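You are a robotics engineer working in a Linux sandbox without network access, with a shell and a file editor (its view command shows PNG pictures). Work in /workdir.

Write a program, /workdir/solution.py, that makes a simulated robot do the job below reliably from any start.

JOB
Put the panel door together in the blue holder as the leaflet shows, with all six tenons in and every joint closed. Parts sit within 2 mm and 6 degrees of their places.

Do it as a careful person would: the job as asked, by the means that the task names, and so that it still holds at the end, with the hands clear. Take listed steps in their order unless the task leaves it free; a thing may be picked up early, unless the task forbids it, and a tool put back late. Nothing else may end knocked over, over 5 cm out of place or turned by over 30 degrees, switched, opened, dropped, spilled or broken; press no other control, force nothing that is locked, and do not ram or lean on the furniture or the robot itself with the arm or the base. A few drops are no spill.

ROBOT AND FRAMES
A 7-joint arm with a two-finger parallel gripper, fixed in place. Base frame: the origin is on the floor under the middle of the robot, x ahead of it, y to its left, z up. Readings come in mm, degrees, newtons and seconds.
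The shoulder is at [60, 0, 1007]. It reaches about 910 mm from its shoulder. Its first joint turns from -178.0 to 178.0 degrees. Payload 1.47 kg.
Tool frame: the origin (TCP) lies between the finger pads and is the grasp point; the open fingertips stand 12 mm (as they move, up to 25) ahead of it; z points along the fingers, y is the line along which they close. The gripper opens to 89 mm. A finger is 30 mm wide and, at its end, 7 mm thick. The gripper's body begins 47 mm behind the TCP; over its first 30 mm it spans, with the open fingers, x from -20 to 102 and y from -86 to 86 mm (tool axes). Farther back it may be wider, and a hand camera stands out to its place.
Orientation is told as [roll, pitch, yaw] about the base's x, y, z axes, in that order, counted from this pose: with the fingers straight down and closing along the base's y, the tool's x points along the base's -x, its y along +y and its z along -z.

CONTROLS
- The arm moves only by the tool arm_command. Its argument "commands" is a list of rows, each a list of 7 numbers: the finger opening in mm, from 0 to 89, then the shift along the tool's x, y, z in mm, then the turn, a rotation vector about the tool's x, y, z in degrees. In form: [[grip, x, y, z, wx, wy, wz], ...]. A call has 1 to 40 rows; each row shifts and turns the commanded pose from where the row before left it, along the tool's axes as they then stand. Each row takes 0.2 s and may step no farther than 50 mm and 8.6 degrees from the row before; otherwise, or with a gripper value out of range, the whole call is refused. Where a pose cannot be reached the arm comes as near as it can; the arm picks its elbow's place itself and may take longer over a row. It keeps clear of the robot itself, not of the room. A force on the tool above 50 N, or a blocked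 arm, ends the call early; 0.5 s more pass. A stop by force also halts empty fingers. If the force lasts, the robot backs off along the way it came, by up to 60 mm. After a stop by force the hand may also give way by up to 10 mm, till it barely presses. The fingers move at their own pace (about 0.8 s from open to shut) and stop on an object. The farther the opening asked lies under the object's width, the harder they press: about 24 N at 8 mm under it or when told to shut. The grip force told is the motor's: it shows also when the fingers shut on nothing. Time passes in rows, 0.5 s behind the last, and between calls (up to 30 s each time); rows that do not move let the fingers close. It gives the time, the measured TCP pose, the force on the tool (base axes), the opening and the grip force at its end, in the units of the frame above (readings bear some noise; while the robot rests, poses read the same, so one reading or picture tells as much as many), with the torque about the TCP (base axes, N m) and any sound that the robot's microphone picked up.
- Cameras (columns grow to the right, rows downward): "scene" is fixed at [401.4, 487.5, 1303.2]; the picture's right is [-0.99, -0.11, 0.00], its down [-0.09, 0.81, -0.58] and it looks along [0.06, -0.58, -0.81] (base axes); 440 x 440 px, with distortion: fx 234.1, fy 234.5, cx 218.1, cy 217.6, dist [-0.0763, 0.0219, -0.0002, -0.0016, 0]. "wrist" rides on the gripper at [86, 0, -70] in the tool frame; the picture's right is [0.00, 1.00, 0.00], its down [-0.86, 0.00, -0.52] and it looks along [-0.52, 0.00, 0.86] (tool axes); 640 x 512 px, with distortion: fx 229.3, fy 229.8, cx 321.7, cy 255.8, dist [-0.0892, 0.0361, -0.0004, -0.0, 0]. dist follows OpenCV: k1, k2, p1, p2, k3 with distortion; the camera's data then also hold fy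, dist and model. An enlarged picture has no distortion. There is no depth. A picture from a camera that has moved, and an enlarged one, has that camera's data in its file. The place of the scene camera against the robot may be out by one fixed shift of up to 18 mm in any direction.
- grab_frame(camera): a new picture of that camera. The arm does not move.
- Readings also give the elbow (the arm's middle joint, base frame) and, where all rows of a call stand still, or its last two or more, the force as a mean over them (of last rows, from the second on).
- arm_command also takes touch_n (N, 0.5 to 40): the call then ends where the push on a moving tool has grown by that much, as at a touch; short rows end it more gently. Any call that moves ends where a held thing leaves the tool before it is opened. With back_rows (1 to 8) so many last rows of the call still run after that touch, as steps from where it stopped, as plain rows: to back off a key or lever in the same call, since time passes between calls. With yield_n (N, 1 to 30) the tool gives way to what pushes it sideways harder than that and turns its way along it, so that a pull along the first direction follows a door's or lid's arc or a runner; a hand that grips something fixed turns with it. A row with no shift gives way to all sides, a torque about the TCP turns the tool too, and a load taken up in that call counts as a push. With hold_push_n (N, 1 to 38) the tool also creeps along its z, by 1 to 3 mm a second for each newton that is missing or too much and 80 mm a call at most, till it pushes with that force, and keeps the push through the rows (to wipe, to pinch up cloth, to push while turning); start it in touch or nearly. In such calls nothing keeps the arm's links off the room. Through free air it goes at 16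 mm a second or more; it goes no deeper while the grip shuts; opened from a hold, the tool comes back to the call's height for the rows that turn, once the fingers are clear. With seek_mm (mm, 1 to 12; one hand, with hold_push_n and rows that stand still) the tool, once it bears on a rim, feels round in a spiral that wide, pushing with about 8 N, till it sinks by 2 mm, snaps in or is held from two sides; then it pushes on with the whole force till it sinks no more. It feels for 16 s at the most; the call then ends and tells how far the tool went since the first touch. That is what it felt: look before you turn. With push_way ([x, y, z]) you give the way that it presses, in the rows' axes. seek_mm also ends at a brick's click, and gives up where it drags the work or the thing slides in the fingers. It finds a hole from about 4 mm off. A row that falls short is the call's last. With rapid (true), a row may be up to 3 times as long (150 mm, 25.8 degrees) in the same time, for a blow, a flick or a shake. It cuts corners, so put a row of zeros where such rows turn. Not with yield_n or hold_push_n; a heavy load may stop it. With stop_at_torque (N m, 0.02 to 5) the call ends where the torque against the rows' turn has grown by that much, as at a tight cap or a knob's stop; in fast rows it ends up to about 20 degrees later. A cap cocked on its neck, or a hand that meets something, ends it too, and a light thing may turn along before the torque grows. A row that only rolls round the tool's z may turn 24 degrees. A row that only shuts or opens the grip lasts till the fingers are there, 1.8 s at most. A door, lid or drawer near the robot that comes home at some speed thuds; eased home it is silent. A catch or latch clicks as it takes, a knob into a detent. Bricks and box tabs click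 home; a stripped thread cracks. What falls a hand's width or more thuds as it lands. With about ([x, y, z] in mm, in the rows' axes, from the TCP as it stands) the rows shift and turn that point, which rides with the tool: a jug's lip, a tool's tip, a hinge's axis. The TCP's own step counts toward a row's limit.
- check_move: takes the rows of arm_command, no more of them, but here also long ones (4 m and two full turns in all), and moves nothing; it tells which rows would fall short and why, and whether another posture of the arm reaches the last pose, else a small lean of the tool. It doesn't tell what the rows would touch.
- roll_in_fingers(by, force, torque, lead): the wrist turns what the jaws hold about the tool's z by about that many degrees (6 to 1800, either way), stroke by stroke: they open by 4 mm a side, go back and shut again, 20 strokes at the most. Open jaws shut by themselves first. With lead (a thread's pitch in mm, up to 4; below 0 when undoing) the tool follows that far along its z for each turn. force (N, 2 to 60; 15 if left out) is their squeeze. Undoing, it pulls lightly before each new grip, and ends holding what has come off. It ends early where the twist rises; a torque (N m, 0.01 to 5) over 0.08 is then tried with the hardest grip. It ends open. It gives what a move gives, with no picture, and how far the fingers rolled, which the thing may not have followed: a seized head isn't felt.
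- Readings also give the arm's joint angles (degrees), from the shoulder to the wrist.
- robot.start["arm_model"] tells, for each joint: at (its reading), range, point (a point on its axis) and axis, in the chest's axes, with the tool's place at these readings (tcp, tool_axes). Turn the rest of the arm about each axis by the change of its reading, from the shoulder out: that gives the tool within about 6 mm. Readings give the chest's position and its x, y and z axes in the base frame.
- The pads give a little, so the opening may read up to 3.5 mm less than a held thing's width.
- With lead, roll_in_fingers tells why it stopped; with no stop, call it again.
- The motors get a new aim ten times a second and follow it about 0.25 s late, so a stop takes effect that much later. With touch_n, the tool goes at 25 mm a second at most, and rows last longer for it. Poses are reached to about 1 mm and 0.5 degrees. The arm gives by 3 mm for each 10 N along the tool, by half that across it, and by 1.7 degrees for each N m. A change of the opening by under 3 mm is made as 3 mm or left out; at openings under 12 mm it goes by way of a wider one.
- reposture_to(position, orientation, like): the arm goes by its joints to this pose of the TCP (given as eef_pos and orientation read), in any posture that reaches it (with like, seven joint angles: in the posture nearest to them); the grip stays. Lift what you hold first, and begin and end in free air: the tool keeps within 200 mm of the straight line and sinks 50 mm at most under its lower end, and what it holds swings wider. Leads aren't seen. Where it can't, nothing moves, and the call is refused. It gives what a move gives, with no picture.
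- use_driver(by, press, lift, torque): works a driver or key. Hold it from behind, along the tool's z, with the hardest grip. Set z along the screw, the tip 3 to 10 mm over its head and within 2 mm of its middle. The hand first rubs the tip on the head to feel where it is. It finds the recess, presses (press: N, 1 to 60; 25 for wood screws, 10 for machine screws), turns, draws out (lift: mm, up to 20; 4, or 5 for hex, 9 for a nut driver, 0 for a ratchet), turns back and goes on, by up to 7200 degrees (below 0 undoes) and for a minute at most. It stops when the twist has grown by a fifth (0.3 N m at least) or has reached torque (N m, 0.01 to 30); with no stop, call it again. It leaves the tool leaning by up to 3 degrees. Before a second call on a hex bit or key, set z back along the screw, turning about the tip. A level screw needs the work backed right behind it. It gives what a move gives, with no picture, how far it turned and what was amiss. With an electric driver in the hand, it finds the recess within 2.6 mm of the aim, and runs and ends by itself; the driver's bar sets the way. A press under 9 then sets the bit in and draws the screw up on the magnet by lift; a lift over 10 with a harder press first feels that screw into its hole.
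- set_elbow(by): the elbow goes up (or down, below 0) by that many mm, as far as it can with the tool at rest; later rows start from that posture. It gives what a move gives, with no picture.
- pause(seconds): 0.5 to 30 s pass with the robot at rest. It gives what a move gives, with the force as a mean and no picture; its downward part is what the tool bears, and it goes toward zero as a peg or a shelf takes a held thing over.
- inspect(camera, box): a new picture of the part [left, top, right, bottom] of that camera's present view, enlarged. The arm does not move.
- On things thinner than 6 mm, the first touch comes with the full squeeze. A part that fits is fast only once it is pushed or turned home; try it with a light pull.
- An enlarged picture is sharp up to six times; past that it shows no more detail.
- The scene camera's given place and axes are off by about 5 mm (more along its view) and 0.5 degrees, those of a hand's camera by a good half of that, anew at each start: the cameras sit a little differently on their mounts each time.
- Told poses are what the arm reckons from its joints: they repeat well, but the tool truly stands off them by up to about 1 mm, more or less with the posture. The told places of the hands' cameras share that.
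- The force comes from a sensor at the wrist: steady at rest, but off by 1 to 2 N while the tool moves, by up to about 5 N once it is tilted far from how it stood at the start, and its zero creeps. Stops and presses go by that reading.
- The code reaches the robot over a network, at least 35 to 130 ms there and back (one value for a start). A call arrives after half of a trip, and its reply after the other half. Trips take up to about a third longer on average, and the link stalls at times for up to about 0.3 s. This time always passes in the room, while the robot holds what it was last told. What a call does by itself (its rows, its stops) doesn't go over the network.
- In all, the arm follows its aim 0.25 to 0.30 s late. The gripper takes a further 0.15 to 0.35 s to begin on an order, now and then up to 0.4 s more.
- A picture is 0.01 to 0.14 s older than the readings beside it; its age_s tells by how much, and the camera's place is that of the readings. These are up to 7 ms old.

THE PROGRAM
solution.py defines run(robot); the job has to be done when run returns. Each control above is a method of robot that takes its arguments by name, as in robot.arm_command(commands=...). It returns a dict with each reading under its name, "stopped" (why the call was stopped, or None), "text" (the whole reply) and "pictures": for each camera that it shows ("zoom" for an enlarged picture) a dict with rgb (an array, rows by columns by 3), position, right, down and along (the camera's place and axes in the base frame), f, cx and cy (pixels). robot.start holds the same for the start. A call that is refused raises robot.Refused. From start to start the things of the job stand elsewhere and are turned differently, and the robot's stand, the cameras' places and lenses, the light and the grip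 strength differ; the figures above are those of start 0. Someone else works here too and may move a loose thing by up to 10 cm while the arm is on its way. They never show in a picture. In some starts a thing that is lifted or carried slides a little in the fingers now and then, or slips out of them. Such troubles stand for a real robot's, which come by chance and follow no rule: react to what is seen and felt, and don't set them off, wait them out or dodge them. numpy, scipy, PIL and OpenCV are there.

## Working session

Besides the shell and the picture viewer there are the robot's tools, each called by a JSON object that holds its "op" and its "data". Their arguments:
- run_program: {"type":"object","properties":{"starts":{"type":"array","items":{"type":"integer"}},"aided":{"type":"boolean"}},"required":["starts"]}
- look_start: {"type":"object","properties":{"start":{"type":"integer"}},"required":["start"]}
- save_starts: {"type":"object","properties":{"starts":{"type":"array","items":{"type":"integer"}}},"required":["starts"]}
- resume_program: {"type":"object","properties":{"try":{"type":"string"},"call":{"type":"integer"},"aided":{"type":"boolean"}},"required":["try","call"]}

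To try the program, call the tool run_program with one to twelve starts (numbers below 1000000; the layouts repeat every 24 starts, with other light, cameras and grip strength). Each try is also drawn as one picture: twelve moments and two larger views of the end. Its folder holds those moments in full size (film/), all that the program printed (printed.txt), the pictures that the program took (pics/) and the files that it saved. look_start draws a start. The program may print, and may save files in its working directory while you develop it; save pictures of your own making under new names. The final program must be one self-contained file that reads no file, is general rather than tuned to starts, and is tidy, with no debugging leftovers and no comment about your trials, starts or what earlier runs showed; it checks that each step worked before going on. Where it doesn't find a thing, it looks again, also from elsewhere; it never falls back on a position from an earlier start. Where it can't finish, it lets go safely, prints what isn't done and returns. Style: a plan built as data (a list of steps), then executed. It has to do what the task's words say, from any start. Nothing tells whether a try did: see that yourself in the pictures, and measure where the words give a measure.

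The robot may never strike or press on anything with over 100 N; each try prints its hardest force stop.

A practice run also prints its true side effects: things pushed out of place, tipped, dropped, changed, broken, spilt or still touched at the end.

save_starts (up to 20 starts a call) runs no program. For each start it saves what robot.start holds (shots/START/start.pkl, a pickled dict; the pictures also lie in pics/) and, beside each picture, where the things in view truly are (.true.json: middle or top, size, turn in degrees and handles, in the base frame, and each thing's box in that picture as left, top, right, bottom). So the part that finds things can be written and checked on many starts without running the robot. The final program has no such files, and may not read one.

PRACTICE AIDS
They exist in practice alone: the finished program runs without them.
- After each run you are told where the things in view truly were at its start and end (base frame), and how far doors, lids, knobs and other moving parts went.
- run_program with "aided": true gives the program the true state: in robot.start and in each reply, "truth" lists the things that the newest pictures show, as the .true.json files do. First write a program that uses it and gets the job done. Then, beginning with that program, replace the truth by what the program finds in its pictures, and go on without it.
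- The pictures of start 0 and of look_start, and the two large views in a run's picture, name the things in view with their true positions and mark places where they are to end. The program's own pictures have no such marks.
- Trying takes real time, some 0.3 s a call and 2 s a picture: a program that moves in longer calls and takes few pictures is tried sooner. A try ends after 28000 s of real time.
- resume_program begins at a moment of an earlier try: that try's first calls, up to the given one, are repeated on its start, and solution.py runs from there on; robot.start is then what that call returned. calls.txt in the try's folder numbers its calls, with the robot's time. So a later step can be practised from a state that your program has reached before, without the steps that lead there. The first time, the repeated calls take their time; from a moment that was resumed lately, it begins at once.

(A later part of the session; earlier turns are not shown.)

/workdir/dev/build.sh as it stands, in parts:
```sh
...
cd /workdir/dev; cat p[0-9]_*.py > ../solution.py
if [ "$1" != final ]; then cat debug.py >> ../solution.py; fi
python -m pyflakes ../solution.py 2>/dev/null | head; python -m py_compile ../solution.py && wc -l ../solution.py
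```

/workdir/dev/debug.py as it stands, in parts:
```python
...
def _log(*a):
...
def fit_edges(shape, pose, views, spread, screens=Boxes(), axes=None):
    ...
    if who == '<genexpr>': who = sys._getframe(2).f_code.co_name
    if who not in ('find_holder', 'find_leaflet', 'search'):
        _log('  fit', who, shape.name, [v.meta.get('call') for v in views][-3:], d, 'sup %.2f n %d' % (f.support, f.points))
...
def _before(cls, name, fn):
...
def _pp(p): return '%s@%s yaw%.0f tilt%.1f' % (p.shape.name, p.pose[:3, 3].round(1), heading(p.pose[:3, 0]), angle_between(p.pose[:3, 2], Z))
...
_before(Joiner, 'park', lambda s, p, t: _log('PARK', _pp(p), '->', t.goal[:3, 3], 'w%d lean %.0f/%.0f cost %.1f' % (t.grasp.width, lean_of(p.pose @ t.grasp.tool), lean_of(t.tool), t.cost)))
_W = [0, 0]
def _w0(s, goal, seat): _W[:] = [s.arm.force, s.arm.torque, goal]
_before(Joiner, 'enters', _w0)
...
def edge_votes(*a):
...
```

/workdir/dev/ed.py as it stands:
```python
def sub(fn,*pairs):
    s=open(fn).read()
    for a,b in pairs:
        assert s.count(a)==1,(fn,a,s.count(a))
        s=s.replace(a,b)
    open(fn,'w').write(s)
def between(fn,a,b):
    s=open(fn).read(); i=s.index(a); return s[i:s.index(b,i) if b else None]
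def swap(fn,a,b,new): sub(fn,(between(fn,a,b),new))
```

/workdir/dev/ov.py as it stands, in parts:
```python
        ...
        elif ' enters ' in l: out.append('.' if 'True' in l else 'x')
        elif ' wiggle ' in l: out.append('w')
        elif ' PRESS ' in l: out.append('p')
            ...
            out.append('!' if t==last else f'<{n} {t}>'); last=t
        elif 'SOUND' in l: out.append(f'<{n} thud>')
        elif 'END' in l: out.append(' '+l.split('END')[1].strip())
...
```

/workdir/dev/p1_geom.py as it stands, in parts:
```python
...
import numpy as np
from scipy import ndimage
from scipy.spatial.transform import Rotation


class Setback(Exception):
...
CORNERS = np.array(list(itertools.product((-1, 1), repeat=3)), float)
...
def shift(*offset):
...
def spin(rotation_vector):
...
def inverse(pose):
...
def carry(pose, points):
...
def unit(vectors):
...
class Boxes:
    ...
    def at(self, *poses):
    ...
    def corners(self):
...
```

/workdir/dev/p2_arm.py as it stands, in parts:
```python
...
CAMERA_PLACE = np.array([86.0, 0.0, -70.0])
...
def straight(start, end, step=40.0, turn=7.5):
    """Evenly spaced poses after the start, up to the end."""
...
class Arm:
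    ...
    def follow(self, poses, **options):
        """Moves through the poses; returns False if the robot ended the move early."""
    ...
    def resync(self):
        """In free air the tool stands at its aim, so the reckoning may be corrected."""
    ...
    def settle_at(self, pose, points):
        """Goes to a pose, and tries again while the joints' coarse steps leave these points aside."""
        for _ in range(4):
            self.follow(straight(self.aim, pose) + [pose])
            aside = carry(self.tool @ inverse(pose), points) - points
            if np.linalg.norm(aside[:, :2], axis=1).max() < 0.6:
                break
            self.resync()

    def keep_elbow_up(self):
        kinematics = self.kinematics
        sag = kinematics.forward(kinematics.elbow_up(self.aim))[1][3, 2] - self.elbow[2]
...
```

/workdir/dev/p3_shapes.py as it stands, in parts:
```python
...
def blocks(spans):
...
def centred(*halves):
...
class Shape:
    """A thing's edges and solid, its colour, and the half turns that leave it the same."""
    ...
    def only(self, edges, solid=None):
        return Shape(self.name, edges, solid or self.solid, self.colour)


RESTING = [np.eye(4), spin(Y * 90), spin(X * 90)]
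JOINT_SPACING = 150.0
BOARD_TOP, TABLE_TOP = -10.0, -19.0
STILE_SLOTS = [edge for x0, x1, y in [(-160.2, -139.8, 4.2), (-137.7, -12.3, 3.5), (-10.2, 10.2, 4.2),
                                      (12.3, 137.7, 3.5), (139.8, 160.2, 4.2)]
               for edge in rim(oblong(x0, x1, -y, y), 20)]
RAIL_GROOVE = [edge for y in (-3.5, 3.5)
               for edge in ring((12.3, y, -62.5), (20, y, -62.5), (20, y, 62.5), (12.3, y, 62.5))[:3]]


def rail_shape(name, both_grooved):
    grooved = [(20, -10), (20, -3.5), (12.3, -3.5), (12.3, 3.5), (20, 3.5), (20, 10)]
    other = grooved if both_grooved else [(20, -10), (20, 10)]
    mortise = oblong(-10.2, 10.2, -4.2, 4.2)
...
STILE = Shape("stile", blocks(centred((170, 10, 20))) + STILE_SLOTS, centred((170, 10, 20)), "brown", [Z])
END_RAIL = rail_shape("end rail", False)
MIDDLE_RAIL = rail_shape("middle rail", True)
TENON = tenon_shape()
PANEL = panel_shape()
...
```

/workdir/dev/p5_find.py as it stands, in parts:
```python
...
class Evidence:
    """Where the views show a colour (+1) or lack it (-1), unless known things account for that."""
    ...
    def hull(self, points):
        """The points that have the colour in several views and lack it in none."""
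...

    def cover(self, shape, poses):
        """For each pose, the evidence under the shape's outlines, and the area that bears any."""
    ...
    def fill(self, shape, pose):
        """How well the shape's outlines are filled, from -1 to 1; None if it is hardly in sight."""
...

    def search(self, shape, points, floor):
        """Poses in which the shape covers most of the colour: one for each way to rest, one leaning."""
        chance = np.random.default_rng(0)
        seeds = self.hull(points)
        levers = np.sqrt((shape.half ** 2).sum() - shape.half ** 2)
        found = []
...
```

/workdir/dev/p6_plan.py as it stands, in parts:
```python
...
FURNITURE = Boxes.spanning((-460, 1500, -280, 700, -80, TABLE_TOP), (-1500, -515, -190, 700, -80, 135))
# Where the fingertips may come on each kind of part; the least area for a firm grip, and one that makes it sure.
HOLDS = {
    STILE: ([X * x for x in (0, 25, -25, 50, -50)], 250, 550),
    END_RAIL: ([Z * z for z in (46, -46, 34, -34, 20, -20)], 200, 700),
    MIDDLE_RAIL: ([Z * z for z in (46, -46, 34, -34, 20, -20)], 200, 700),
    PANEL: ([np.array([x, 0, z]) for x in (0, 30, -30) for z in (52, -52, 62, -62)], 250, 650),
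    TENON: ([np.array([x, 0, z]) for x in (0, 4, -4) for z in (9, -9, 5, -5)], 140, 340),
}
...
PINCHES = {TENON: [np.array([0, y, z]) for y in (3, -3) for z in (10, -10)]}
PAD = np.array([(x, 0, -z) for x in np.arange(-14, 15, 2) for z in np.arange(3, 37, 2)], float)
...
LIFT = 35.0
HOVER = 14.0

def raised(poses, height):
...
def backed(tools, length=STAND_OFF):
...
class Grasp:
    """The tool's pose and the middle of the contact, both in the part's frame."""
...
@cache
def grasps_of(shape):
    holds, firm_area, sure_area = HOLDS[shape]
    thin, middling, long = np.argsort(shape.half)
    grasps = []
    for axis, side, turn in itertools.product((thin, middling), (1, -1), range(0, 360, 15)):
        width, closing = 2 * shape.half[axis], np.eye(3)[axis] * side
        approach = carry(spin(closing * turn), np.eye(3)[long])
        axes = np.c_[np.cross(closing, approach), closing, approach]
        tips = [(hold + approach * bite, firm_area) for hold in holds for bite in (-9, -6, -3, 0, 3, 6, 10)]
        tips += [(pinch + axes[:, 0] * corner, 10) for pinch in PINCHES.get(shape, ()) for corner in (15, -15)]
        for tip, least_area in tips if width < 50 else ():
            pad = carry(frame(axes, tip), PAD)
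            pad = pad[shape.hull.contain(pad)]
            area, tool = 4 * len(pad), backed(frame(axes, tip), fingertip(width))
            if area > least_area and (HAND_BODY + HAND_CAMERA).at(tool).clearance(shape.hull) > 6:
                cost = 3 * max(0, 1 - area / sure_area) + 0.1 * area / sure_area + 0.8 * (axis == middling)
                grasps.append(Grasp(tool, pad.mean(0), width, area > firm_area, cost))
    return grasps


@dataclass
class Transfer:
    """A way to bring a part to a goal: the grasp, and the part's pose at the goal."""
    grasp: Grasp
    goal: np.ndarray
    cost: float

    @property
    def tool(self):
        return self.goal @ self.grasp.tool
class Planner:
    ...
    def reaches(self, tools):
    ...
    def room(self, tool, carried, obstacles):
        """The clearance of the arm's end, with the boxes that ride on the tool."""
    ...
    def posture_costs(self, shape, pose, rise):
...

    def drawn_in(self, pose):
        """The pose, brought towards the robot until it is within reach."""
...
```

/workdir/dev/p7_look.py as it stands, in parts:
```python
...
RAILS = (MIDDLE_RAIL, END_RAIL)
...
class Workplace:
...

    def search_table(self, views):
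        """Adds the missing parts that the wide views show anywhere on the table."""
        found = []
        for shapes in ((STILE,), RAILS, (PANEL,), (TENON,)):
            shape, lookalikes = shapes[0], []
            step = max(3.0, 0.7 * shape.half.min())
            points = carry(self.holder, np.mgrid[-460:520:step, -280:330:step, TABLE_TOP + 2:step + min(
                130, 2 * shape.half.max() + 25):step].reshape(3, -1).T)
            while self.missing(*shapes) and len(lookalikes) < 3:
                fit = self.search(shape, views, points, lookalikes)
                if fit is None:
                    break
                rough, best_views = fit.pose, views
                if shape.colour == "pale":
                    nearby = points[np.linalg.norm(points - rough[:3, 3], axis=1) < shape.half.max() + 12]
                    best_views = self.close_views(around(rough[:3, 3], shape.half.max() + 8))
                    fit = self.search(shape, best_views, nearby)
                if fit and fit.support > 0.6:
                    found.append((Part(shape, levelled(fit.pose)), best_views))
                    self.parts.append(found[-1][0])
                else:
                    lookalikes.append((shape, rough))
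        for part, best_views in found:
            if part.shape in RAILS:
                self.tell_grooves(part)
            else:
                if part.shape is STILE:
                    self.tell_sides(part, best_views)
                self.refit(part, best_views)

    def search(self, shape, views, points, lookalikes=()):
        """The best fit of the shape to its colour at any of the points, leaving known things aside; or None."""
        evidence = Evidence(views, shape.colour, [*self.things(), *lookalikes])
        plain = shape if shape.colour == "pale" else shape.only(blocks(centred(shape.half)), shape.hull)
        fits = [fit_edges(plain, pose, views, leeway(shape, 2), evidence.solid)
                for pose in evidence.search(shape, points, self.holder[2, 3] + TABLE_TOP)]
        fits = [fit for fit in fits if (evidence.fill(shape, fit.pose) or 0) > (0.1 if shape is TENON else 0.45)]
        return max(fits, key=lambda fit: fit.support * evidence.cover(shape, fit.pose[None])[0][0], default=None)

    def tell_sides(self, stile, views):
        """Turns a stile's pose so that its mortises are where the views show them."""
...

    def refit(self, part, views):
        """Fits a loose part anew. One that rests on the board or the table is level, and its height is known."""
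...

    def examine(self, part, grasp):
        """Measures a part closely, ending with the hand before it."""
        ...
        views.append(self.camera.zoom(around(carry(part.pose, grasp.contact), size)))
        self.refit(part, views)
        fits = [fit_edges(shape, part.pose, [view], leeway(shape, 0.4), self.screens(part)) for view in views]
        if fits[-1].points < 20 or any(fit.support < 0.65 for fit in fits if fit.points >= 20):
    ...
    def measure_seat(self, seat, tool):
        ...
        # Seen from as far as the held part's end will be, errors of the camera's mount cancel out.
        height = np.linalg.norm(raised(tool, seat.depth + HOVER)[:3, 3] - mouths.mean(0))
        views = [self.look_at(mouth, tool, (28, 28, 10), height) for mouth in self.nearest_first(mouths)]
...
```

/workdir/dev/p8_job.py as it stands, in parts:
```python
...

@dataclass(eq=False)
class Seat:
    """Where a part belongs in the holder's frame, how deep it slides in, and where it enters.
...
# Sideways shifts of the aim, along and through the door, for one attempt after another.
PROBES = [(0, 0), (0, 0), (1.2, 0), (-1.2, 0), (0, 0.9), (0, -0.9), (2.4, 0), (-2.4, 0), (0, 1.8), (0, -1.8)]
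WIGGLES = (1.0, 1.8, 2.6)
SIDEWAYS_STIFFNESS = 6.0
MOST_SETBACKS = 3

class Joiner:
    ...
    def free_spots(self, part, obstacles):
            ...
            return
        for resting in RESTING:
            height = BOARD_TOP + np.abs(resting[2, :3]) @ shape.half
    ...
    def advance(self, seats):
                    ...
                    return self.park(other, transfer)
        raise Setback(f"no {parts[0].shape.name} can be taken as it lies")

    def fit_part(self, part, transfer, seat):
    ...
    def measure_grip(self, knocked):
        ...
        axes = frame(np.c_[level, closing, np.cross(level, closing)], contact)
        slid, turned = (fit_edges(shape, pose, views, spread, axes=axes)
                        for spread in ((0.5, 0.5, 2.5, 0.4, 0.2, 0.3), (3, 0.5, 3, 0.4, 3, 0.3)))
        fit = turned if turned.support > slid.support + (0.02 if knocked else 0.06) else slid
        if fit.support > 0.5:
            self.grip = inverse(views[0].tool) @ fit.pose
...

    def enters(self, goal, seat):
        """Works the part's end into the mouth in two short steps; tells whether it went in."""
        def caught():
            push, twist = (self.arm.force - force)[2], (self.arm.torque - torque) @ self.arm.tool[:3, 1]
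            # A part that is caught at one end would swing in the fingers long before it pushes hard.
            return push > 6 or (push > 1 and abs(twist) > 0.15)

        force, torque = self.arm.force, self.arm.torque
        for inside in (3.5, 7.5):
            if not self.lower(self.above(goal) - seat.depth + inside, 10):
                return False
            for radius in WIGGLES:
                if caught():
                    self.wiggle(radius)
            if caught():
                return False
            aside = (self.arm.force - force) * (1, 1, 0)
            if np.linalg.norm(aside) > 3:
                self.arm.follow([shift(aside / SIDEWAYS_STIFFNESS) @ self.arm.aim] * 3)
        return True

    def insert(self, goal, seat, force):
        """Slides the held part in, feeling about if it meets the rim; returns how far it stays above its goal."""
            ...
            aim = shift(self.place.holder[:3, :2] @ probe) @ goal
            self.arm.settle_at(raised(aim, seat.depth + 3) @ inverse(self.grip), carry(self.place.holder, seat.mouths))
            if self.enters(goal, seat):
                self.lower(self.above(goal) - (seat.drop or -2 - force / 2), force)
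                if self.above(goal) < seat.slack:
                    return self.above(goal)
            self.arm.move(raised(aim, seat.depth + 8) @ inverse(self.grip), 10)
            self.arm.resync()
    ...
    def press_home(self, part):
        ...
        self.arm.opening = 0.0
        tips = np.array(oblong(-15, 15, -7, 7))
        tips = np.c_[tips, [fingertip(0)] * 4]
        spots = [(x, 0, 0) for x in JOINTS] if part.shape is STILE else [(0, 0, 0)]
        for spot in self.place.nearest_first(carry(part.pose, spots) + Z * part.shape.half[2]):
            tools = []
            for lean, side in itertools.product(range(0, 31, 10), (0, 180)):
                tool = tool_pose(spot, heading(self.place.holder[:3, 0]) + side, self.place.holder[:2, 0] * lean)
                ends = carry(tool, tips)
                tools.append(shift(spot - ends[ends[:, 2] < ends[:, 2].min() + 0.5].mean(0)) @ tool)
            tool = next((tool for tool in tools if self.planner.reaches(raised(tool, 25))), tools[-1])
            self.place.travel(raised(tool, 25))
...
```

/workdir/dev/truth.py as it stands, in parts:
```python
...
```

```bash
cd /workdir/dev; cat > /tmp/e.py <<'E'
from ed import *
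sub('p1_geom.py',("from scipy import ndimage\n","from scipy import ndimage\nfrom scipy.sparse.csgraph import connected_components\nfrom scipy.spatial import cKDTree\n"))
sub('p2_arm.py',('''        """Goes to a pose, and tries again while the joints' coarse steps leave these points aside."""
        for _ in range(4):
            self.follow(straight(self.aim, pose) + [pose])
''','''        """Goes to a pose, again while the joints' coarse steps leave these points aside; False at a touch."""
        for _ in range(4):
            if not self.follow(straight(self.aim, pose, 5) + [pose] * 2, touch_n=5):
                return False
'''),("""                break
            self.resync()
""","""                break
            self.resync()
        return True
"""))
sub('p3_shapes.py',('''        return Shape(self.name, edges, solid or self.solid, self.colour)
''','''        return Shape(self.name, edges, solid or self.solid, self.colour)

    @cached_property
    def plain(self):
        """The shape without its grooves and mortises."""
        return self if self.colour == "pale" else self.only(blocks(centred(self.half)), self.hull)

    @cached_property
    def restings(self):
        """The different ways in which it can rest on one of its faces."""
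        ways = []
        for way in RESTING + [spin(X * 180) @ way for way in RESTING]:
            if not any(np.allclose((way @ turn)[2], other[2]) for turn in self.symmetries for other in ways):
                ways.append(way)
        return ways
'''))
sub('p5_find.py',('''    def cover(self''','''    def blobs(self, points, spacing, volume):
        """The connected parts of the hull; first those that have about the given volume."""
        points = self.hull(points)
        if not len(points):
            return []
        tree = cKDTree(points)
        count, labels = connected_components(tree.sparse_distance_matrix(tree, 1.5 * spacing), directed=False)
        misfits = np.abs(np.log(np.bincount(labels) * spacing ** 3 / volume))
        return [points[labels == label] for label in np.argsort(misfits) if misfits[label] < 3]

    def cover(self'''),
("def search(self, shape, points, floor):","def search(self, shape, seeds, floor):"),
("        seeds = self.hull(points)\n",""),("count, labels = connected","_, labels = connected"))
sub('p6_plan.py',("(0, 25, -25, 50, -50)], 250, 550)","(0, 25, -25, 50, -50)], 250, 800)"),
("""    END_RAIL: ([Z * z for z in (46, -46, 34, -34, 20, -20)], 200, 700),
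    MIDDLE_RAIL: ([Z * z for z in (46, -46, 34, -34, 20, -20)], 200, 700),
    PANEL: ([np.array([x, 0, z]) for x in (0, 30, -30) for z in (52, -52, 62, -62)], 250, 650),
""","""    END_RAIL: ([Z * z for z in (46, -46, 34, -34, 20, -20)], 200, 850),
    MIDDLE_RAIL: ([Z * z for z in (46, -46, 34, -34, 20, -20)], 200, 850),
    PANEL: ([np.array([x, 0, z]) for x in (0, 30, -30) for z in (46, -46, 60, -60)], 250, 850),
"""),("for bite in (-9, -6, -3, 0, 3, 6, 10)","for bite in (-9, -6, -3, 0, 3, 6, 10, 14)"),("HOVER = 14.0","HOVER = 22.0"))
swap('p7_look.py','    def search_table(','    def refit(','''    def search_table(self, views):
        """Adds the missing parts that the wide views show anywhere on the table."""
        found = []
        for shapes in ((STILE,), RAILS, (PANEL,), (TENON,)):
            while self.missing(*shapes) and (part := self.find(shapes[0], views)):
                found.append(part)
                self.parts.append(part)
        for part in found:
            if part.shape is STILE:
                self.tell_mortises(part)
            elif part.shape in RAILS:
                self.tell_grooves(part)

    def find(self, shape, views):
        """A part of that shape that is not known yet, or None. Pale ones are confirmed from near by."""
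        step = max(3.0, 0.7 * shape.half.min())
        top = TABLE_TOP + step + min(130, 2 * shape.half.max() + 25)
        points = carry(self.holder, np.mgrid[-460:520:step, -280:330:step, TABLE_TOP + 2:top:step].reshape(3, -1).T)
        evidence = Evidence(views, shape.colour, self.things())
        for blob in evidence.blobs(points, step, 8 * shape.half.prod())[:8]:
            fit, best_views = self.search(shape, evidence, blob), views
            if fit and fit.support > 0.5 and shape.colour == "pale":
                middle, size = fit.pose[:3, 3], shape.half.max() + 10
                best_views = self.close_views(around(middle, size))
                close = Evidence(best_views, shape.colour, self.things())
                fit = self.search(shape, close, close.hull(points[np.linalg.norm(points - middle, axis=1) < size]))
            if fit and fit.support > 0.6:
                part = Part(shape, fit.pose)
                self.refit(part, best_views, shape.plain)
                return part
        return None

    def search(self, shape, evidence, seeds):
        """The best fit of the shape to its colour about these points, or None."""
        fits = [fit_edges(shape.plain, pose, evidence.views, leeway(shape, 2), evidence.solid)
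                for pose in evidence.search(shape, seeds, self.holder[2, 3] + TABLE_TOP)]
        fits = [fit for fit in fits if (evidence.fill(shape, fit.pose) or 0) > (0.1 if shape is TENON else 0.45)]
        return max(fits, key=lambda fit: fit.support * evidence.cover(shape, fit.pose[None])[0][0], default=None)

    def slot_votes(self, part, slots, turn):
        """Takes one close view of a part's slotted face after another.

        After each it yields, for the part's pose and for that pose turned, how many points
        of the slots have been in sight, and what share of them showed.
        """
        def slant(station):
            return -abs(unit(carry(station, CAMERA_PLACE) - part.pose[:3, 3]) @ part.pose[:3, 2])

        shape, screens, votes = part.shape, self.screens(part), np.zeros((2, 2))
        for station in sorted(self.stations(), key=slant):
            self.travel(station)
            views = [self.camera.zoom(carry(part.pose, CORNERS * np.minimum(shape.half, 65)))]
            pose = fit_edges(shape.plain, part.pose, views, leeway(shape, 1.5), screens).pose
            votes += [edge_votes(shape, slots, side, views, screens) for side in (pose, pose @ turn)]
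            yield votes[:, 0], votes[:, 1] / np.maximum(votes[:, 0], 1)

    def tell_mortises(self, stile):
        """Turns a stile's pose so that its mortises are where the views show them."""
        lead, turn = 0, spin(X * 180)
        for seen, shares in self.slot_votes(stile, STILE_SLOTS, turn):
            lead = (seen * (shares - 0.5)) @ (1, -1)
            if abs(lead) > 20 + 0.15 * seen.sum():
                break
        if lead < 0:
            stile.pose = stile.pose @ turn

    def tell_grooves(self, rail):
        """Finds which of a rail's sides are grooved."""
        shares, turn = np.zeros(2), spin(Z * 180)
        for count, (seen, shares) in enumerate(self.slot_votes(rail, RAIL_GROOVE, turn)):
            if count and seen.min() >= 10 and np.abs(shares - 0.45).min() > 0.2 and shares.max() > 0.45:
                break
        rail.shape = MIDDLE_RAIL if shares.min() > 0.45 else END_RAIL
        if shares[1] > shares[0]:
            rail.pose = rail.pose @ turn

''')
swap('p7_look.py','    def refit(','    def examine(','''    def refit(self, part, views, shape):
        """Fits a loose part anew. One that rests on the board or the table is level, and its height is known."""
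        def bottom(pose):
            return shape.hull.at(pose).corners()[:, 2].min() - self.holder[2, 3]

        screens = self.screens(part)
        spread = leeway(shape, 1.2) * (4 if part.shape is STILE else 1, 1, 1, 1, 1, 1)
        free = fit_edges(shape, part.pose, views, spread, screens)
        part.pose, pose = free.pose, levelled(free.pose, 4)
        upright = np.abs(pose[2, :3]) > 0.9999
        floor = min(BOARD_TOP, TABLE_TOP, key=lambda level: abs(level - bottom(pose)))
        if upright.any() and abs(floor - bottom(pose)) < 4.4:
            spread = np.r_[np.where(upright, 0.25, 0.8), np.where(upright, spread[3:], 0.05)]
            if shape is PANEL:
                spread[3] = 1.5
            resting = fit_edges(shape, raised(pose, floor - bottom(pose)), views, spread, screens)
            if resting.support > free.support - 0.1:
                part.pose = raised(resting.pose, max(0, floor - bottom(resting.pose)))

''')
sub('p7_look.py',("        self.refit(part, views)\n        fits","        self.refit(part, views, shape)\n        fits"),
("raised(tool, seat.depth + HOVER)[:3, 3] - mouths","raised(tool, seat.depth + 14)[:3, 3] - mouths"))
sub('p8_job.py',("for resting in RESTING:","for resting in shape.restings:"),
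("PROBES = [(0, 0), (0, 0), (1.2, 0), (-1.2, 0), (0, 0.9), (0, -0.9), (2.4, 0), (-2.4, 0), (0, 1.8), (0, -1.8)]",
 "PROBES = [(0, 0), (0, 0), (1.5, 0), (-1.5, 0), (0, 1.2), (0, -1.2)]"),
("""        slid, turned = (fit_edges(shape, pose, views, spread, axes=axes)
                        for spread in ((0.5, 0.5, 2.5, 0.4, 0.2, 0.3), (3, 0.5, 3, 0.4, 3, 0.3)))
        fit = turned if turned.support > slid.support + (0.02 if knocked else 0.06) else slid
""","""        guesses = [(0, (0.5, 0.5, 2.5, 0.4, 0.2, 0.3), 0.0), (-12, (0.5, 0.5, 4, 0.4, 0.2, 0.3), 0.08)]
        # A panel is seen edge-on, which hardly tells a small turn from a slide.
        if knocked or shape is not PANEL:
            guesses.append((0, (3, 0.5, 3, 0.4, 3, 0.3), 0.02 if knocked else 0.06))
        fit, _ = max(((fit_edges(shape, raised(pose, slide), views, spread, axes=axes), doubt)
                      for slide, spread, doubt in guesses), key=lambda guess: guess[0].support - guess[1])
"""))
swap('p8_job.py','    def enters(','    def insert(','''    def enters(self, goal, seat):
        """Works the part's end into the mouth in two short steps; tells whether it went in."""
        def caught(firmly):
            push, twist = (self.arm.force - force)[2], (self.arm.torque - torque) @ self.arm.tool[:3, 1]
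            # A part that is caught at one end would swing in the fingers long before it pushes hard.
            return push > firmly or (push > 1.5 and abs(twist) > 0.1)

        force, torque = self.arm.force, self.arm.torque
        for inside in (3.5, 7.5):
            if not self.lower(self.above(goal) - seat.depth + inside, 10):
                return False
            for radius in WIGGLES:
                if caught(2.5):
                    self.wiggle(radius)
            if caught(6):
                return False
            aside = (self.arm.force - force) * (1, 1, 0)
            if np.linalg.norm(aside) > 3:
                self.arm.follow([shift(aside / SIDEWAYS_STIFFNESS) @ self.arm.aim] * 3)
        return True

''')
sub('p8_job.py',("""            self.arm.settle_at(raised(aim, seat.depth + 3) @ inverse(self.grip), carry(self.place.holder, seat.mouths))
            if self.enters(goal, seat):
""","""            start = raised(aim, seat.depth + 3) @ inverse(self.grip)
            if self.arm.settle_at(start, carry(self.place.holder, seat.mouths)) and self.enters(goal, seat):
"""),("self.arm.move(raised(aim, seat.depth + 8) @ inverse(self.grip), 10)","self.arm.move(raised(aim, seat.depth + HOVER) @ inverse(self.grip), 10)"))
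sub('debug.py',("    if who not in ('find_holder', 'find_leaflet', 'search'):","    if who not in ('find_holder', 'find_leaflet', 'search', 'calibrate'):"))
E
PYTHONPATH=. python /tmp/e.py && ./build.sh; cat t6.py | head -40; cat t8.py
```

```text
1854 ../solution.py
exec(open('/workdir/dev/off.py').read())
M=pickle.load(open('mounts2.pkl','rb'))
def grid(P,step,top):
    g=np.mgrid[-500:460:step,-290:400:step,TABLE_TOP+3:top:step].reshape(3,-1).T
    return carry(P,g)
for s in [int(a) for a in sys.argv[1:]] or range(12):
    views,cam,tr=load(s); views=views[:6]; cam.mount,P,L=M[s]; t0=time.time()
    pts=carry(P,[(x,y,-10) for x in range(-200,200,10) for y in (-60,60,80)]); v=views[0]; px=v.project(pts); px=px[v.within(px)]
    cam.board_tint=np.median(sample(tints(v),px),0)
    known=[(LEAFLET,L),(HOLDER,P),(RACKS,P),(BOARD,P)]; out=[]
    for slot in PANEL_SLOTS:
        f=fit_edges(PANEL,P@slot,views,[2,1.5,.3,1.5,.2,.5],FIXTURES.solid.at(P)); known+=[(PANEL,f.pose)]
    G=grid(P,7,120); print('start',s)
    for shape in [STILE]*2+[MIDDLE_RAIL]*3:
        ev=Evidence(views,'brown',known)
        Qs=ev.search(shape,G,P[2,3]+TABLE_TOP)
        if not Qs: print('   none'); continue
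        plain=shape.only(blocks(centred(shape.half))).standing_in(shape.hull)
        lev=np.degrees(1/np.sqrt((shape.half**2).sum()-shape.half**2))
        tot=ev.cover(shape,np.array(Qs))[0]
        fs=[fit_edges(plain,Q,views,np.r_[2,2,2,1.5*lev],ev.solid) for Q in Qs]
        tot2=ev.cover(shape,np.array([f.pose for f in fs]))[0]; sup=np.array([f.support for f in fs])
        k=np.argmax(tot2*sup); f=fs[k]
        known+=[(shape,f.pose)]
        t=min(tr,key=lambda t:np.linalg.norm(t['centre']-f.pose[:3,3]))
        tilt=angle_between(f.pose[:3,2],Z); tilt=min(tilt,180-tilt)
        print('  ',t['name'][:8],(f.pose[:3,3]-t['centre']).round(1),'off %.0f %.0f'%distance(Qs[k],f.pose),'yaw %.1f tilt %.1f/%d'%(wrap(2*(heading(f.pose[:3,0])-t['yaw']))/2,tilt,t['tilt']),round(ev.fill(shape,f.pose) or -9,2),tot/tot.max(),tot2/tot.max(),sup)
    print('  %.1fs'%(time.time()-t0))
exec(open('/workdir/dev/off.py').read()); exec(open('truth.py').read())
M=pickle.load(open('mounts2.pkl','rb'))
class R:
    class Refused(Exception): pass
def tpose(t,s):
    c=t['centre']; n=t['name']
    if 'stile' in n: return STILE,shift(c)@spin(Z*t['yaw'])@spin(X*t['tilt'])
    if 'tenon' in n: return TENON,shift(c)@spin(Z*t['yaw'])
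    if 'panel' in n: return PANEL,shift(c)@spin(Z*t['yaw'])@spin(X*2.4)
    sh=END_RAIL if 'end' in n else MIDDLE_RAIL
    if t['tilt']<5: return sh,shift(c[0],c[1],t['foot_top_z'][0]+62.5)@spin(Z*t['yaw'])
    if c[2]==750: return sh,shift(c)@spin(Z*t['yaw'])@spin(X*90)
    return sh,shift(c)@spin(Z*t['yaw'])@spin(Y*t['tilt'])
def desc(j,part,tr):
    k=j.arm.kinematics; a=part.pose@tr.grasp.tool; b=tr.tool
    qa,qb=k.elbow_up(a),k.elbow_up(b)
    bad=''.join('!IK' for q,p in ((qa,a),(qb,b)) if distance(k.forward(q)[0],p)[0]>1)
    return '%s%s w%d l%d/%d t%d/%d c%.1f%s'%(part.shape.name[:3],tr.grasp.contact.round().astype(int)[::2],tr.grasp.width,lean_of(a)+.5,lean_of(b)+.5,k.twist(a),k.twist(b),tr.cost,bad)
for s in [int(a) for a in sys.argv[1:]] or range(24):
    r=R(); r.start=pickle.load(open(f'/workdir/shots/{s}/start.pkl','rb')); j=Joiner(r); W=j.place; T=true_things(s); t0=time.time()
    up=[t for t in T if 'stile' in t['name'] and t['tilt']>90][0]['centre']
    W.holder=shift(up[0]+170,up[1],759)@spin(Z*-90)
    W.leaflet=M[s][2] if s in M else W.holder@shift(-40,150,-19)
    W.parts=[Part(*tpose(t,s)) for t in T if any(k in t['name'] for k in ('stile','tenon','panel','rail'))]
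    log=[]; j.arm.aim=W.stations()[0]; j.arm.gap=j.arm.opening=30
    def go(p,load):
        W.load=load; path=W.route_to(p)
        if path is None: log.append('NOROUTE')
        j.arm.aim=p
    def move(part,tr,rise,seat):
        d=desc(j,part,tr)
        if tr.cost>1.2 or '!' in d or not seat: log.append(('' if seat else 'PARK ')+d)
        j.arm.gap=j.arm.opening=tr.grasp.opening
        t=part.pose@tr.grasp.tool; go(backed(t),Boxes()); W.parts.remove(part); j.arm.aim=raised(t,LIFT); j.arm.gap=tr.grasp.width; j.arm.opening=0
        go(raised(tr.tool,rise),part.shape.hull.at(inverse(tr.grasp.tool))); j.arm.aim=backed(tr.tool); W.parts.append(Part(part.shape,raised(tr.goal,-seat.drop if seat else 0),seat))
    j.fit_part=lambda part,tr,seat:move(part,tr,seat.depth+HOVER-seat.drop,seat)
    j.park=lambda part,tr:move(part,tr,LIFT,None)
    try:
        for it in range(20):
            seats=next(filter(None,map(j.open_seats,PLAN)),None)
            if not seats: break
            j.advance(seats)
        else: log.append('LOOP')
    except Setback as e: log.append('FAIL '+str(e))
    print(s,'%.0fs'%(time.time()-t0),' | '.join(log),flush=True)
```

```bash
cd /workdir/dev; cat > t9.py <<'E'
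from st import *
exec(open('truth.py').read())
for run in sys.argv[1:]:
    j=restore(run,0); W=j.place; t0=time.time(); C=wide_calls(run,3,16); V=[view_at(j,run,c) for c in C]
    W.parts=[p for p in W.parts if p.shape in (TENON,PANEL)]; T=true_things(int(run.split('start')[1])%24); out=[]
    for shape in [STILE]*2+[MIDDLE_RAIL]*3:
        p=W.find(shape,V)
        if p is None: out.append('NONE'); continue
        W.parts.append(p); t=min(T,key=lambda t:np.linalg.norm(t['centre']-p.pose[:3,3]))
        out.append('%s%s'%(t['name'][5 if 'door' in t['name'] else 0],(p.pose[:3,3]-t['centre']).round().astype(int)))
    print(run,len(V),' '.join(out),'%.0fs'%(time.time()-t0),flush=True)
E
(python t9.py 016_start{25,28,30,32,33,34} > /tmp/o1 2>&1 &) ; python t9.py 016_start{35,36,38,39,40,41}; sleep 10; cat /tmp/o1
cat > /tmp/q.py <<'E'
import sys; sys.path.insert(0,'/workdir/dev')
from st import *
run='016_start28'; j=restore(run,344); C=wide_calls(run,284,344); W=j.place
V=[view_at(j,run,c) for c in C]
def cv(points): print('close views at',points.mean(0)); return V[:7]
W.close_views=cv
p=W.find(TENON,V[:6]); print(p.pose)
E
python /tmp/q.py
```

```text
016_start35 7 s[ 1  0 -1] s[ 1  0 -1] e[0 0 0] e[0 0 0] m[0 1 0] 36s
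016_start36 7 s[0 1 0] s[0 1 0] e[0 1 0] m[0 1 0] e[0 1 0] 34s
016_start38 7 s[1 1 0] s[1 1 0] e[0 1 1] m[0 1 1] e[1 1 1] 30s
016_start39 7 s[0 1 0] s[0 1 0] m[0 1 0] e[1 1 0] e[0 1 0] 39s
016_start40 7 s[1 1 0] s[1 1 0] e[0 1 1] e[1 2 1] m[0 1 0] 37s
016_start41 7 s[1 1 0] s[1 1 0] e[1 1 0] m[1 1 0] e[1 1 0] 38s
016_start25 7 s[ 0  1 -1] s[ 0  1 -1] e[0 1 0] e[ 0  1 -1] m[0 1 0] 32s
016_start28 7 s[ 1  1 -1] s[ 1  1 -1] e[1 1 0] e[1 1 0] m[0 1 0] 32s
016_start30 7 s[ 0  0 -1] s[ 0  0 -1] e[0 1 0] e[ 0  1 -1] m[0 0 0] 41s
016_start32 7 s[ 0  1 -1] s[ 0  1 -1] m[ 0  1 -1] e[ 0  1 -1] e[ 0  1 -1] 35s
016_start33 7 s[ 1  1 -1] s[ 1  1 -1] e[1 1 0] m[1 1 0] e[1 1 0] 32s
016_start34 7 s[0 1 0] s[1 1 0] e[0 1 1] m[0 1 1] e[0 1 1] 34s
close views at [502.94 246.72 759.15]
[[  0.    -1.     0.04 502.97]
 [  0.     0.04   1.   244.69]
 [ -1.    -0.     0.   758.11]
 [  0.     0.     0.     1.  ]]
```

```bash
cd /workdir/dev; cat > /tmp/e.py <<'E'
from ed import *
swap('p6_plan.py','@cache\ndef grasps_of','@dataclass\nclass Transfer','''@cache
def grasps_of(shape):
    holds, firm_area, sure_area = HOLDS[shape]
    thin, middling, long = np.argsort(shape.half)
    grasps = []
    for axis, side, turn in itertools.product(np.flatnonzero(shape.half < 25), (1, -1), range(0, 360, 15)):
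        width, closing = 2 * shape.half[axis], np.eye(3)[axis] * side
        approach = carry(spin(closing * turn), np.eye(3)[thin if axis == long else long])
        axes = np.c_[np.cross(closing, approach), closing, approach]
        tips = [(hold + approach * bite, firm_area) for hold in holds for bite in (-9, -6, -3, 0, 3, 6, 10, 14)]
        tips += [(pinch + axes[:, 0] * corner, 10) for pinch in PINCHES.get(shape, ()) for corner in (0, 15, -15)]
        for tip, least_area in {(tuple(tip * (closing == 0)), area) for tip, area in tips}:
            pad = carry(frame(axes, tip), PAD)
            pad = pad[shape.hull.contain(pad)]
            area, tool = 4 * len(pad), backed(frame(axes, tip), fingertip(width))
            if area > least_area and (HAND_BODY + HAND_CAMERA).at(tool).clearance(shape.hull) > 6:
                cost = 3 * max(0, 1 - area / sure_area) + 0.1 * area / sure_area + 0.8 * (axis != thin)
                grasps.append(Grasp(tool, pad.mean(0), width, area > firm_area and axis != long, cost))
    return grasps


def touching(spot, yaw, lean):
    """The tool's pose in which the lowest edge of the closed fingertips rests on a spot."""
    tool = tool_pose(spot, yaw, lean)
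    ends = carry(tool, [(x, y, fingertip(0)) for x, y in oblong(-15, 15, -7, 7)])
    return shift(spot - ends[ends[:, 2] < ends[:, 2].min() + 0.5].mean(0)) @ tool


''')
sub('p6_plan.py',("    thin, middling, long = np.argsort(shape.half)","    thin, _, long = np.argsort(shape.half)"),
('''    def drawn_in(self''','''    def can_take(self, shape, pose, obstacles):
        grasps, costs = grasps_of(shape), self.posture_costs(shape, pose, LIFT)
        return any(self.tightness(pose @ grasps[i].tool, grasps[i], obstacles, LIFT) < 1.5
                   for i in np.flatnonzero(np.isfinite(costs))[::3])

    def fingertip_poses(self, shape, pose):
        """Reachable poses of the closed fingertips on top of a part, the plainest first."""
        up, long = np.argmax(np.abs(pose[2, :3])), np.argmax(shape.half)
        top = np.eye(3)[up] * np.sign(pose[2, up]) * shape.half
        spots = carry(pose, [top + np.eye(3)[long] * shape.half * share * (long != up) for share in (0, 0.6, -0.6)])
        bearing = self.kinematics.bearing(pose[:3, 3])
        tools = [touching(spot, bearing + 180 + twist, carry(spin(Z * (bearing + way)), -Y * lean)[:2])
                 for lean in (0, 20, 35, 50) for spot in spots for way in range(0, 360, 45 if lean else 360)
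                 for twist in (0, 45, -45, 90)]
        return [tool for tool in tools if self.reaches(np.array([tool, raised(tool, LIFT)])).all()]

    def drag(self, shape, pose, obstacles, table):
        """Where to press on a part, and which way to drag it, so that it can be taken afterwards; or None."""
        inward = unit((self.kinematics.shoulder - pose[:3, 3]) * (1, 1, 0))
        tools, hand, body = self.fingertip_poses(shape, pose), hand_boxes(0), shape.hull.grown(-2)
        for length, turn in itertools.product((35, 60, 90, 130), (0, 30, -30, 60, -60, 90, -90, 135, -135, 180)):
            way = carry(spin(Z * turn), inward) * length
            stops = [shift(way * share) for share in np.linspace(0, 1, length // 10 + 1)]
            end = stops[-1] @ pose
            if (table.contain(end[None, :3, 3])[0] and body.at(*stops[1:] @ pose).clearance(obstacles) > 0
                    and self.can_take(shape, end, obstacles)):
                for tool in tools:
                    path = np.array([raised(tool, LIFT), *stops @ tool, raised(stops[-1] @ tool, LIFT)])
                    if self.reaches(path).all() and all(self.room(stop, hand, obstacles) > 3 for stop in path):
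                        return tool, way
        return None

    def drawn_in(self'''),
("# Where the fingertips may come","OVER_THE_TABLE = Boxes.spanning((-420, 520, -250, 330, TABLE_TOP, 300))\n# Where the fingertips may come"))
sub('p8_job.py',('''        raise Setback(f"no {parts[0].shape.name} can be taken as it lies")
''','''        for part in parts:
            table = OVER_THE_TABLE.at(self.place.holder)
            if drag := self.planner.drag(part.shape, part.pose, self.place.obstacles(part), table):
                self.drag(part, *drag)
                raise Setback(f"the {part.shape.name} had to be dragged to where it can be taken")
        raise Setback(f"no {parts[0].shape.name} can be taken as it lies")

    def drag(self, part, tool, way):
        """Presses lightly on a part with the closed fingertips and draws it along."""
        self.arm.opening = 0.0
        self.place.travel(raised(tool, LIFT))
        self.place.parts.remove(part)
        self.arm.move(raised(tool, -8), 3, touch_n=3)
        pressed = raised(self.arm.aim, -3)
        self.arm.follow([pressed] + straight(pressed, shift(way) @ pressed, 5), touch_n=22)
        self.arm.move(raised(self.arm.aim, LIFT + 5), 10)
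'''),("MOST_SETBACKS = 3","MOST_SETBACKS = 5"))
swap('p8_job.py','''        tips = np.array(oblong(''','''            tool = next((tool''','''        spots = [(x, 0, 0) for x in JOINTS] if part.shape is STILE else [(0, 0, 0)]
        along = self.place.holder[:3, 0]
        for spot in self.place.nearest_first(carry(part.pose, spots) + Z * part.shape.half[2]):
            tools = [touching(spot, heading(along) + side, along[:2] * lean)
                     for lean in range(0, 31, 10) for side in (0, 180)]
''')
open('drops.py','w').write('''
# ---- test hook: lets parts fall in order to exercise the recovery
_RNG = []; _DROPPED = Counter()
_CHANCE = {'tenon': 0.4, 'end rail': 0.3, 'middle rail': 0.3, 'stile': 0.35, 'panel': 0.1}
_travel = Workplace.travel
def _dtravel(s, pose, path=None):
    j = _JOB[0]
    if not _RNG: _RNG.append(np.random.default_rng(int(s.camera.first.rgb.astype(int).sum())))
    progress = len(s.parts) - len(j.loose())
    if j.held and not _DROPPED[progress] and sum(_DROPPED.values()) < 4 and _RNG[0].random() < _CHANCE[j.held.shape.name]:
        path = s.route_to(pose); n = int(_RNG[0].integers(1, 14)); _DROPPED[progress] += 1
        s.arm.follow(path[:n]); _log('DROP', j.held.shape.name, 'row', n, 'of', len(path), (s.arm.tool @ j.grip)[:3, 3])
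        s.arm.set_fingers(j.grasp.width + 4); s.arm.rest(); s.arm.set_fingers(0); s.arm.rest(); j.check_grip()
    _travel(s, pose, path)
Workplace.travel = _dtravel
''')
sub('build.sh',("python -m pyflakes","if [ \"$1\" = drops ]; then cat drops.py >> ../solution.py; fi\npython -m pyflakes"))
sub('debug.py',("_W = [0, 0]\n","_before(Joiner, 'drag', lambda s, p, t, w: _log('DRAG', _pp(p), w, 'lean %.0f' % lean_of(t)))\n_W = [0, 0]\n"))
sub('ov.py',("        elif ' wiggle '","        elif ' DROP ' in l: out.append(f' [{n} DROP]')\n        elif ' DRAG ' in l: out.append(f' [{n} DRAG]')\n        elif 'slipped out' in l or 'was stopped on its' in l and 'left the' in l or 'had to be dragged' in l: out.append('~')\n        elif ' wiggle '"),
("elif 'SOUND' in l: out.append(f'<{n} thud>')","elif 'SOUND' in l: out.append('*')"))
E
PYTHONPATH=. python /tmp/e.py && ./build.sh drops; cat > /tmp/q.py <<'E'
import sys; sys.path.insert(0,'/workdir/dev')
from st import *
t0=time.time(); print([len(grasps_of(s)) for s in KIT], time.time()-t0)
def dry(j):
    j.fit_part=lambda p,t,s: print('  FIT',p.shape.name,t.grasp.width,lean_of(p.pose@t.grasp.tool).round(),lean_of(t.tool).round(),t.grasp.contact,'%.1f'%t.cost)
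    j.park=lambda p,t: print('  PARK',p.shape.name,t.grasp.width,lean_of(p.pose@t.grasp.tool).round(),lean_of(t.tool).round(),t.goal[:3,3],t.goal[2,:3],'%.1f'%t.cost)
    j.drag=lambda p,t,w: print('  DRAG',p.shape.name,lean_of(t).round(),w)
    t0=time.time()
    try: j.advance(j.next_seats())
    except Setback as e: print('  ',e)
    print('   %.0fs'%(time.time()-t0))
j=restore('016_start25'); dry(j)
j=restore('016_start30'); p=[p for p in j.loose() if p.shape in RAILS][0]; p.pose=raised(levelled(p.pose),2.4); dry(j)
j=restore('016_start28'); j.place.parts.append(Part(TENON,shift(503,244.7,758.1)@spin(Z*0)@spin(X*90)@spin(Z*90))); dry(j)
j.place.parts[-1].pose=shift(503,244.7,752.1)@spin(X*90); dry(j)
j.place.parts[-1].pose=shift(470,244.7,752.1)@spin(Z*40)@spin(X*90); dry(j)
j=restore('016_start25'); j.place.parts=[p for p in j.place.parts if p.seat or p.shape not in RAILS]+[Part(END_RAIL,shift(795,270,768.3)@spin(Z*20)@spin(X*90)@spin(Z*90))]; dry(j)
E
python /tmp/q.py
```

```text
1921 ../solution.py
[1372, 3212, 3212, 1970, 5366] 3.891266107559204
  PARK end rail 20.0 51.0 15.0 [605.42   0.45 768.26] [1. 0. 0.] 2.6
   2s
  PARK end rail 40.0 45.0 45.0 [555.64 -10.19 810.91] [ 0. -0.  1.] 7.0
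   0s
  DRAG tenon 50.0 [-30.64 -16.92   0.  ]
   the tenon had to be dragged to where it can be taken
   8s
   no tenon can be taken as it lies
   5s
   no tenon can be taken as it lies
   8s
   no end rail can be taken as it lies
   2s
```

```bash
cd /workdir/dev; cat >> st.py <<'E'
def dry(j):
    j.fit_part=lambda p,t,s: print('  FIT',p.shape.name,t.grasp.width,lean_of(p.pose@t.grasp.tool).round(),lean_of(t.tool).round(),t.grasp.contact,'%.1f'%t.cost)
    j.park=lambda p,t: print('  PARK',p.shape.name,t.grasp.width,lean_of(p.pose@t.grasp.tool).round(),lean_of(t.tool).round(),t.goal[:3,3],t.goal[2,:3],'%.1f'%t.cost)
    j.drag=lambda p,t,w: print('  DRAG',p.shape.name,lean_of(t).round(),w)
    t0=time.time()
    try: j.advance(j.next_seats())
    except Setback as e:
        if 'dragged' not in str(e): print('  ',e,'%.0fs'%(time.time()-t0))
E
cat > /tmp/q.py <<'E'
import sys; sys.path.insert(0,'/workdir/dev')
from st import *
j=restore('016_start28'); p=Part(TENON,shift(470,244.7,752.1)@spin(Z*40)@spin(X*90)); j.place.parts.append(p); why(j,p); print(j.place.holder[:3,3])
obs=j.place.obstacles(p)
for goals in j.free_spots(p,obs):
    t=j.planner.transfer(p.shape,p.pose,goals,LIFT,obs,firm=False) if goals else None
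    print(len(goals), goals[0][:3,3].round() if goals else '', t and (t.grasp.width, lean_of(t.tool).round(), bool(j.fitting(p.shape,t.goal,j.next_seats()[0],obs))),end='; ')
print()
j=restore('016_start25'); p=Part(END_RAIL,shift(795,270,768.3)@spin(Z*20)@spin(X*90)@spin(Z*90)); j.place.parts=[p for p in j.place.parts if p.seat or p.shape not in RAILS]+[p]; why(j,p)
print(len(j.planner.fingertip_poses(p.shape,p.pose)), p.shape.hull.at(p.pose).clearance(j.place.obstacles(p)))
E
python /tmp/q.py
```

```text
tenon [470.  244.7 752.1] long axis [ 0.64 -0.77  0.  ] grasps 5366 lean ok 620 reach ok 69
  free 19 [(20, 0), (20, 14), (20, 30), (20, 44), (36, 0), (36, 14), (36, 30)]
[555.73 180.71 758.05]
8 [356. -60. 766.] None; 8 [ 356. -140.  766.] None; 8 [456. -19. 766.] None; 8 [456.  21. 766.] None; 8 [456.  61. 766.] None; 8 [456. 101. 766.] None; 8 [356. -60. 758.] None; 8 [ 356. -140.  758.] None; 8 [456.  21. 758.] None; 8 [456. 101. 758.] None; 8 [616. -99. 758.] None; 8 [636. -59. 758.] None; 8 [456.  21. 752.] (np.float64(20.0), np.float64(0.0), False); 8 [456. 101. 752.] (np.float64(20.0), np.float64(0.0), False); 8 [616. -99. 752.] (np.float64(20.0), np.float64(0.0), False); 8 [636. -59. 752.] (np.float64(20.0), np.float64(0.0), False); 8 [636. -99. 752.] (np.float64(20.0), np.float64(0.0), False); 8 [ 636. -139.  752.] (np.float64(20.0), np.float64(0.0), False); 
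end rail [795.  270.  768.3] long axis [ 0.34 -0.94  0.  ] grasps 3212 lean ok 748 reach ok 0
  free 0 []
84 0.04343532995885724
```

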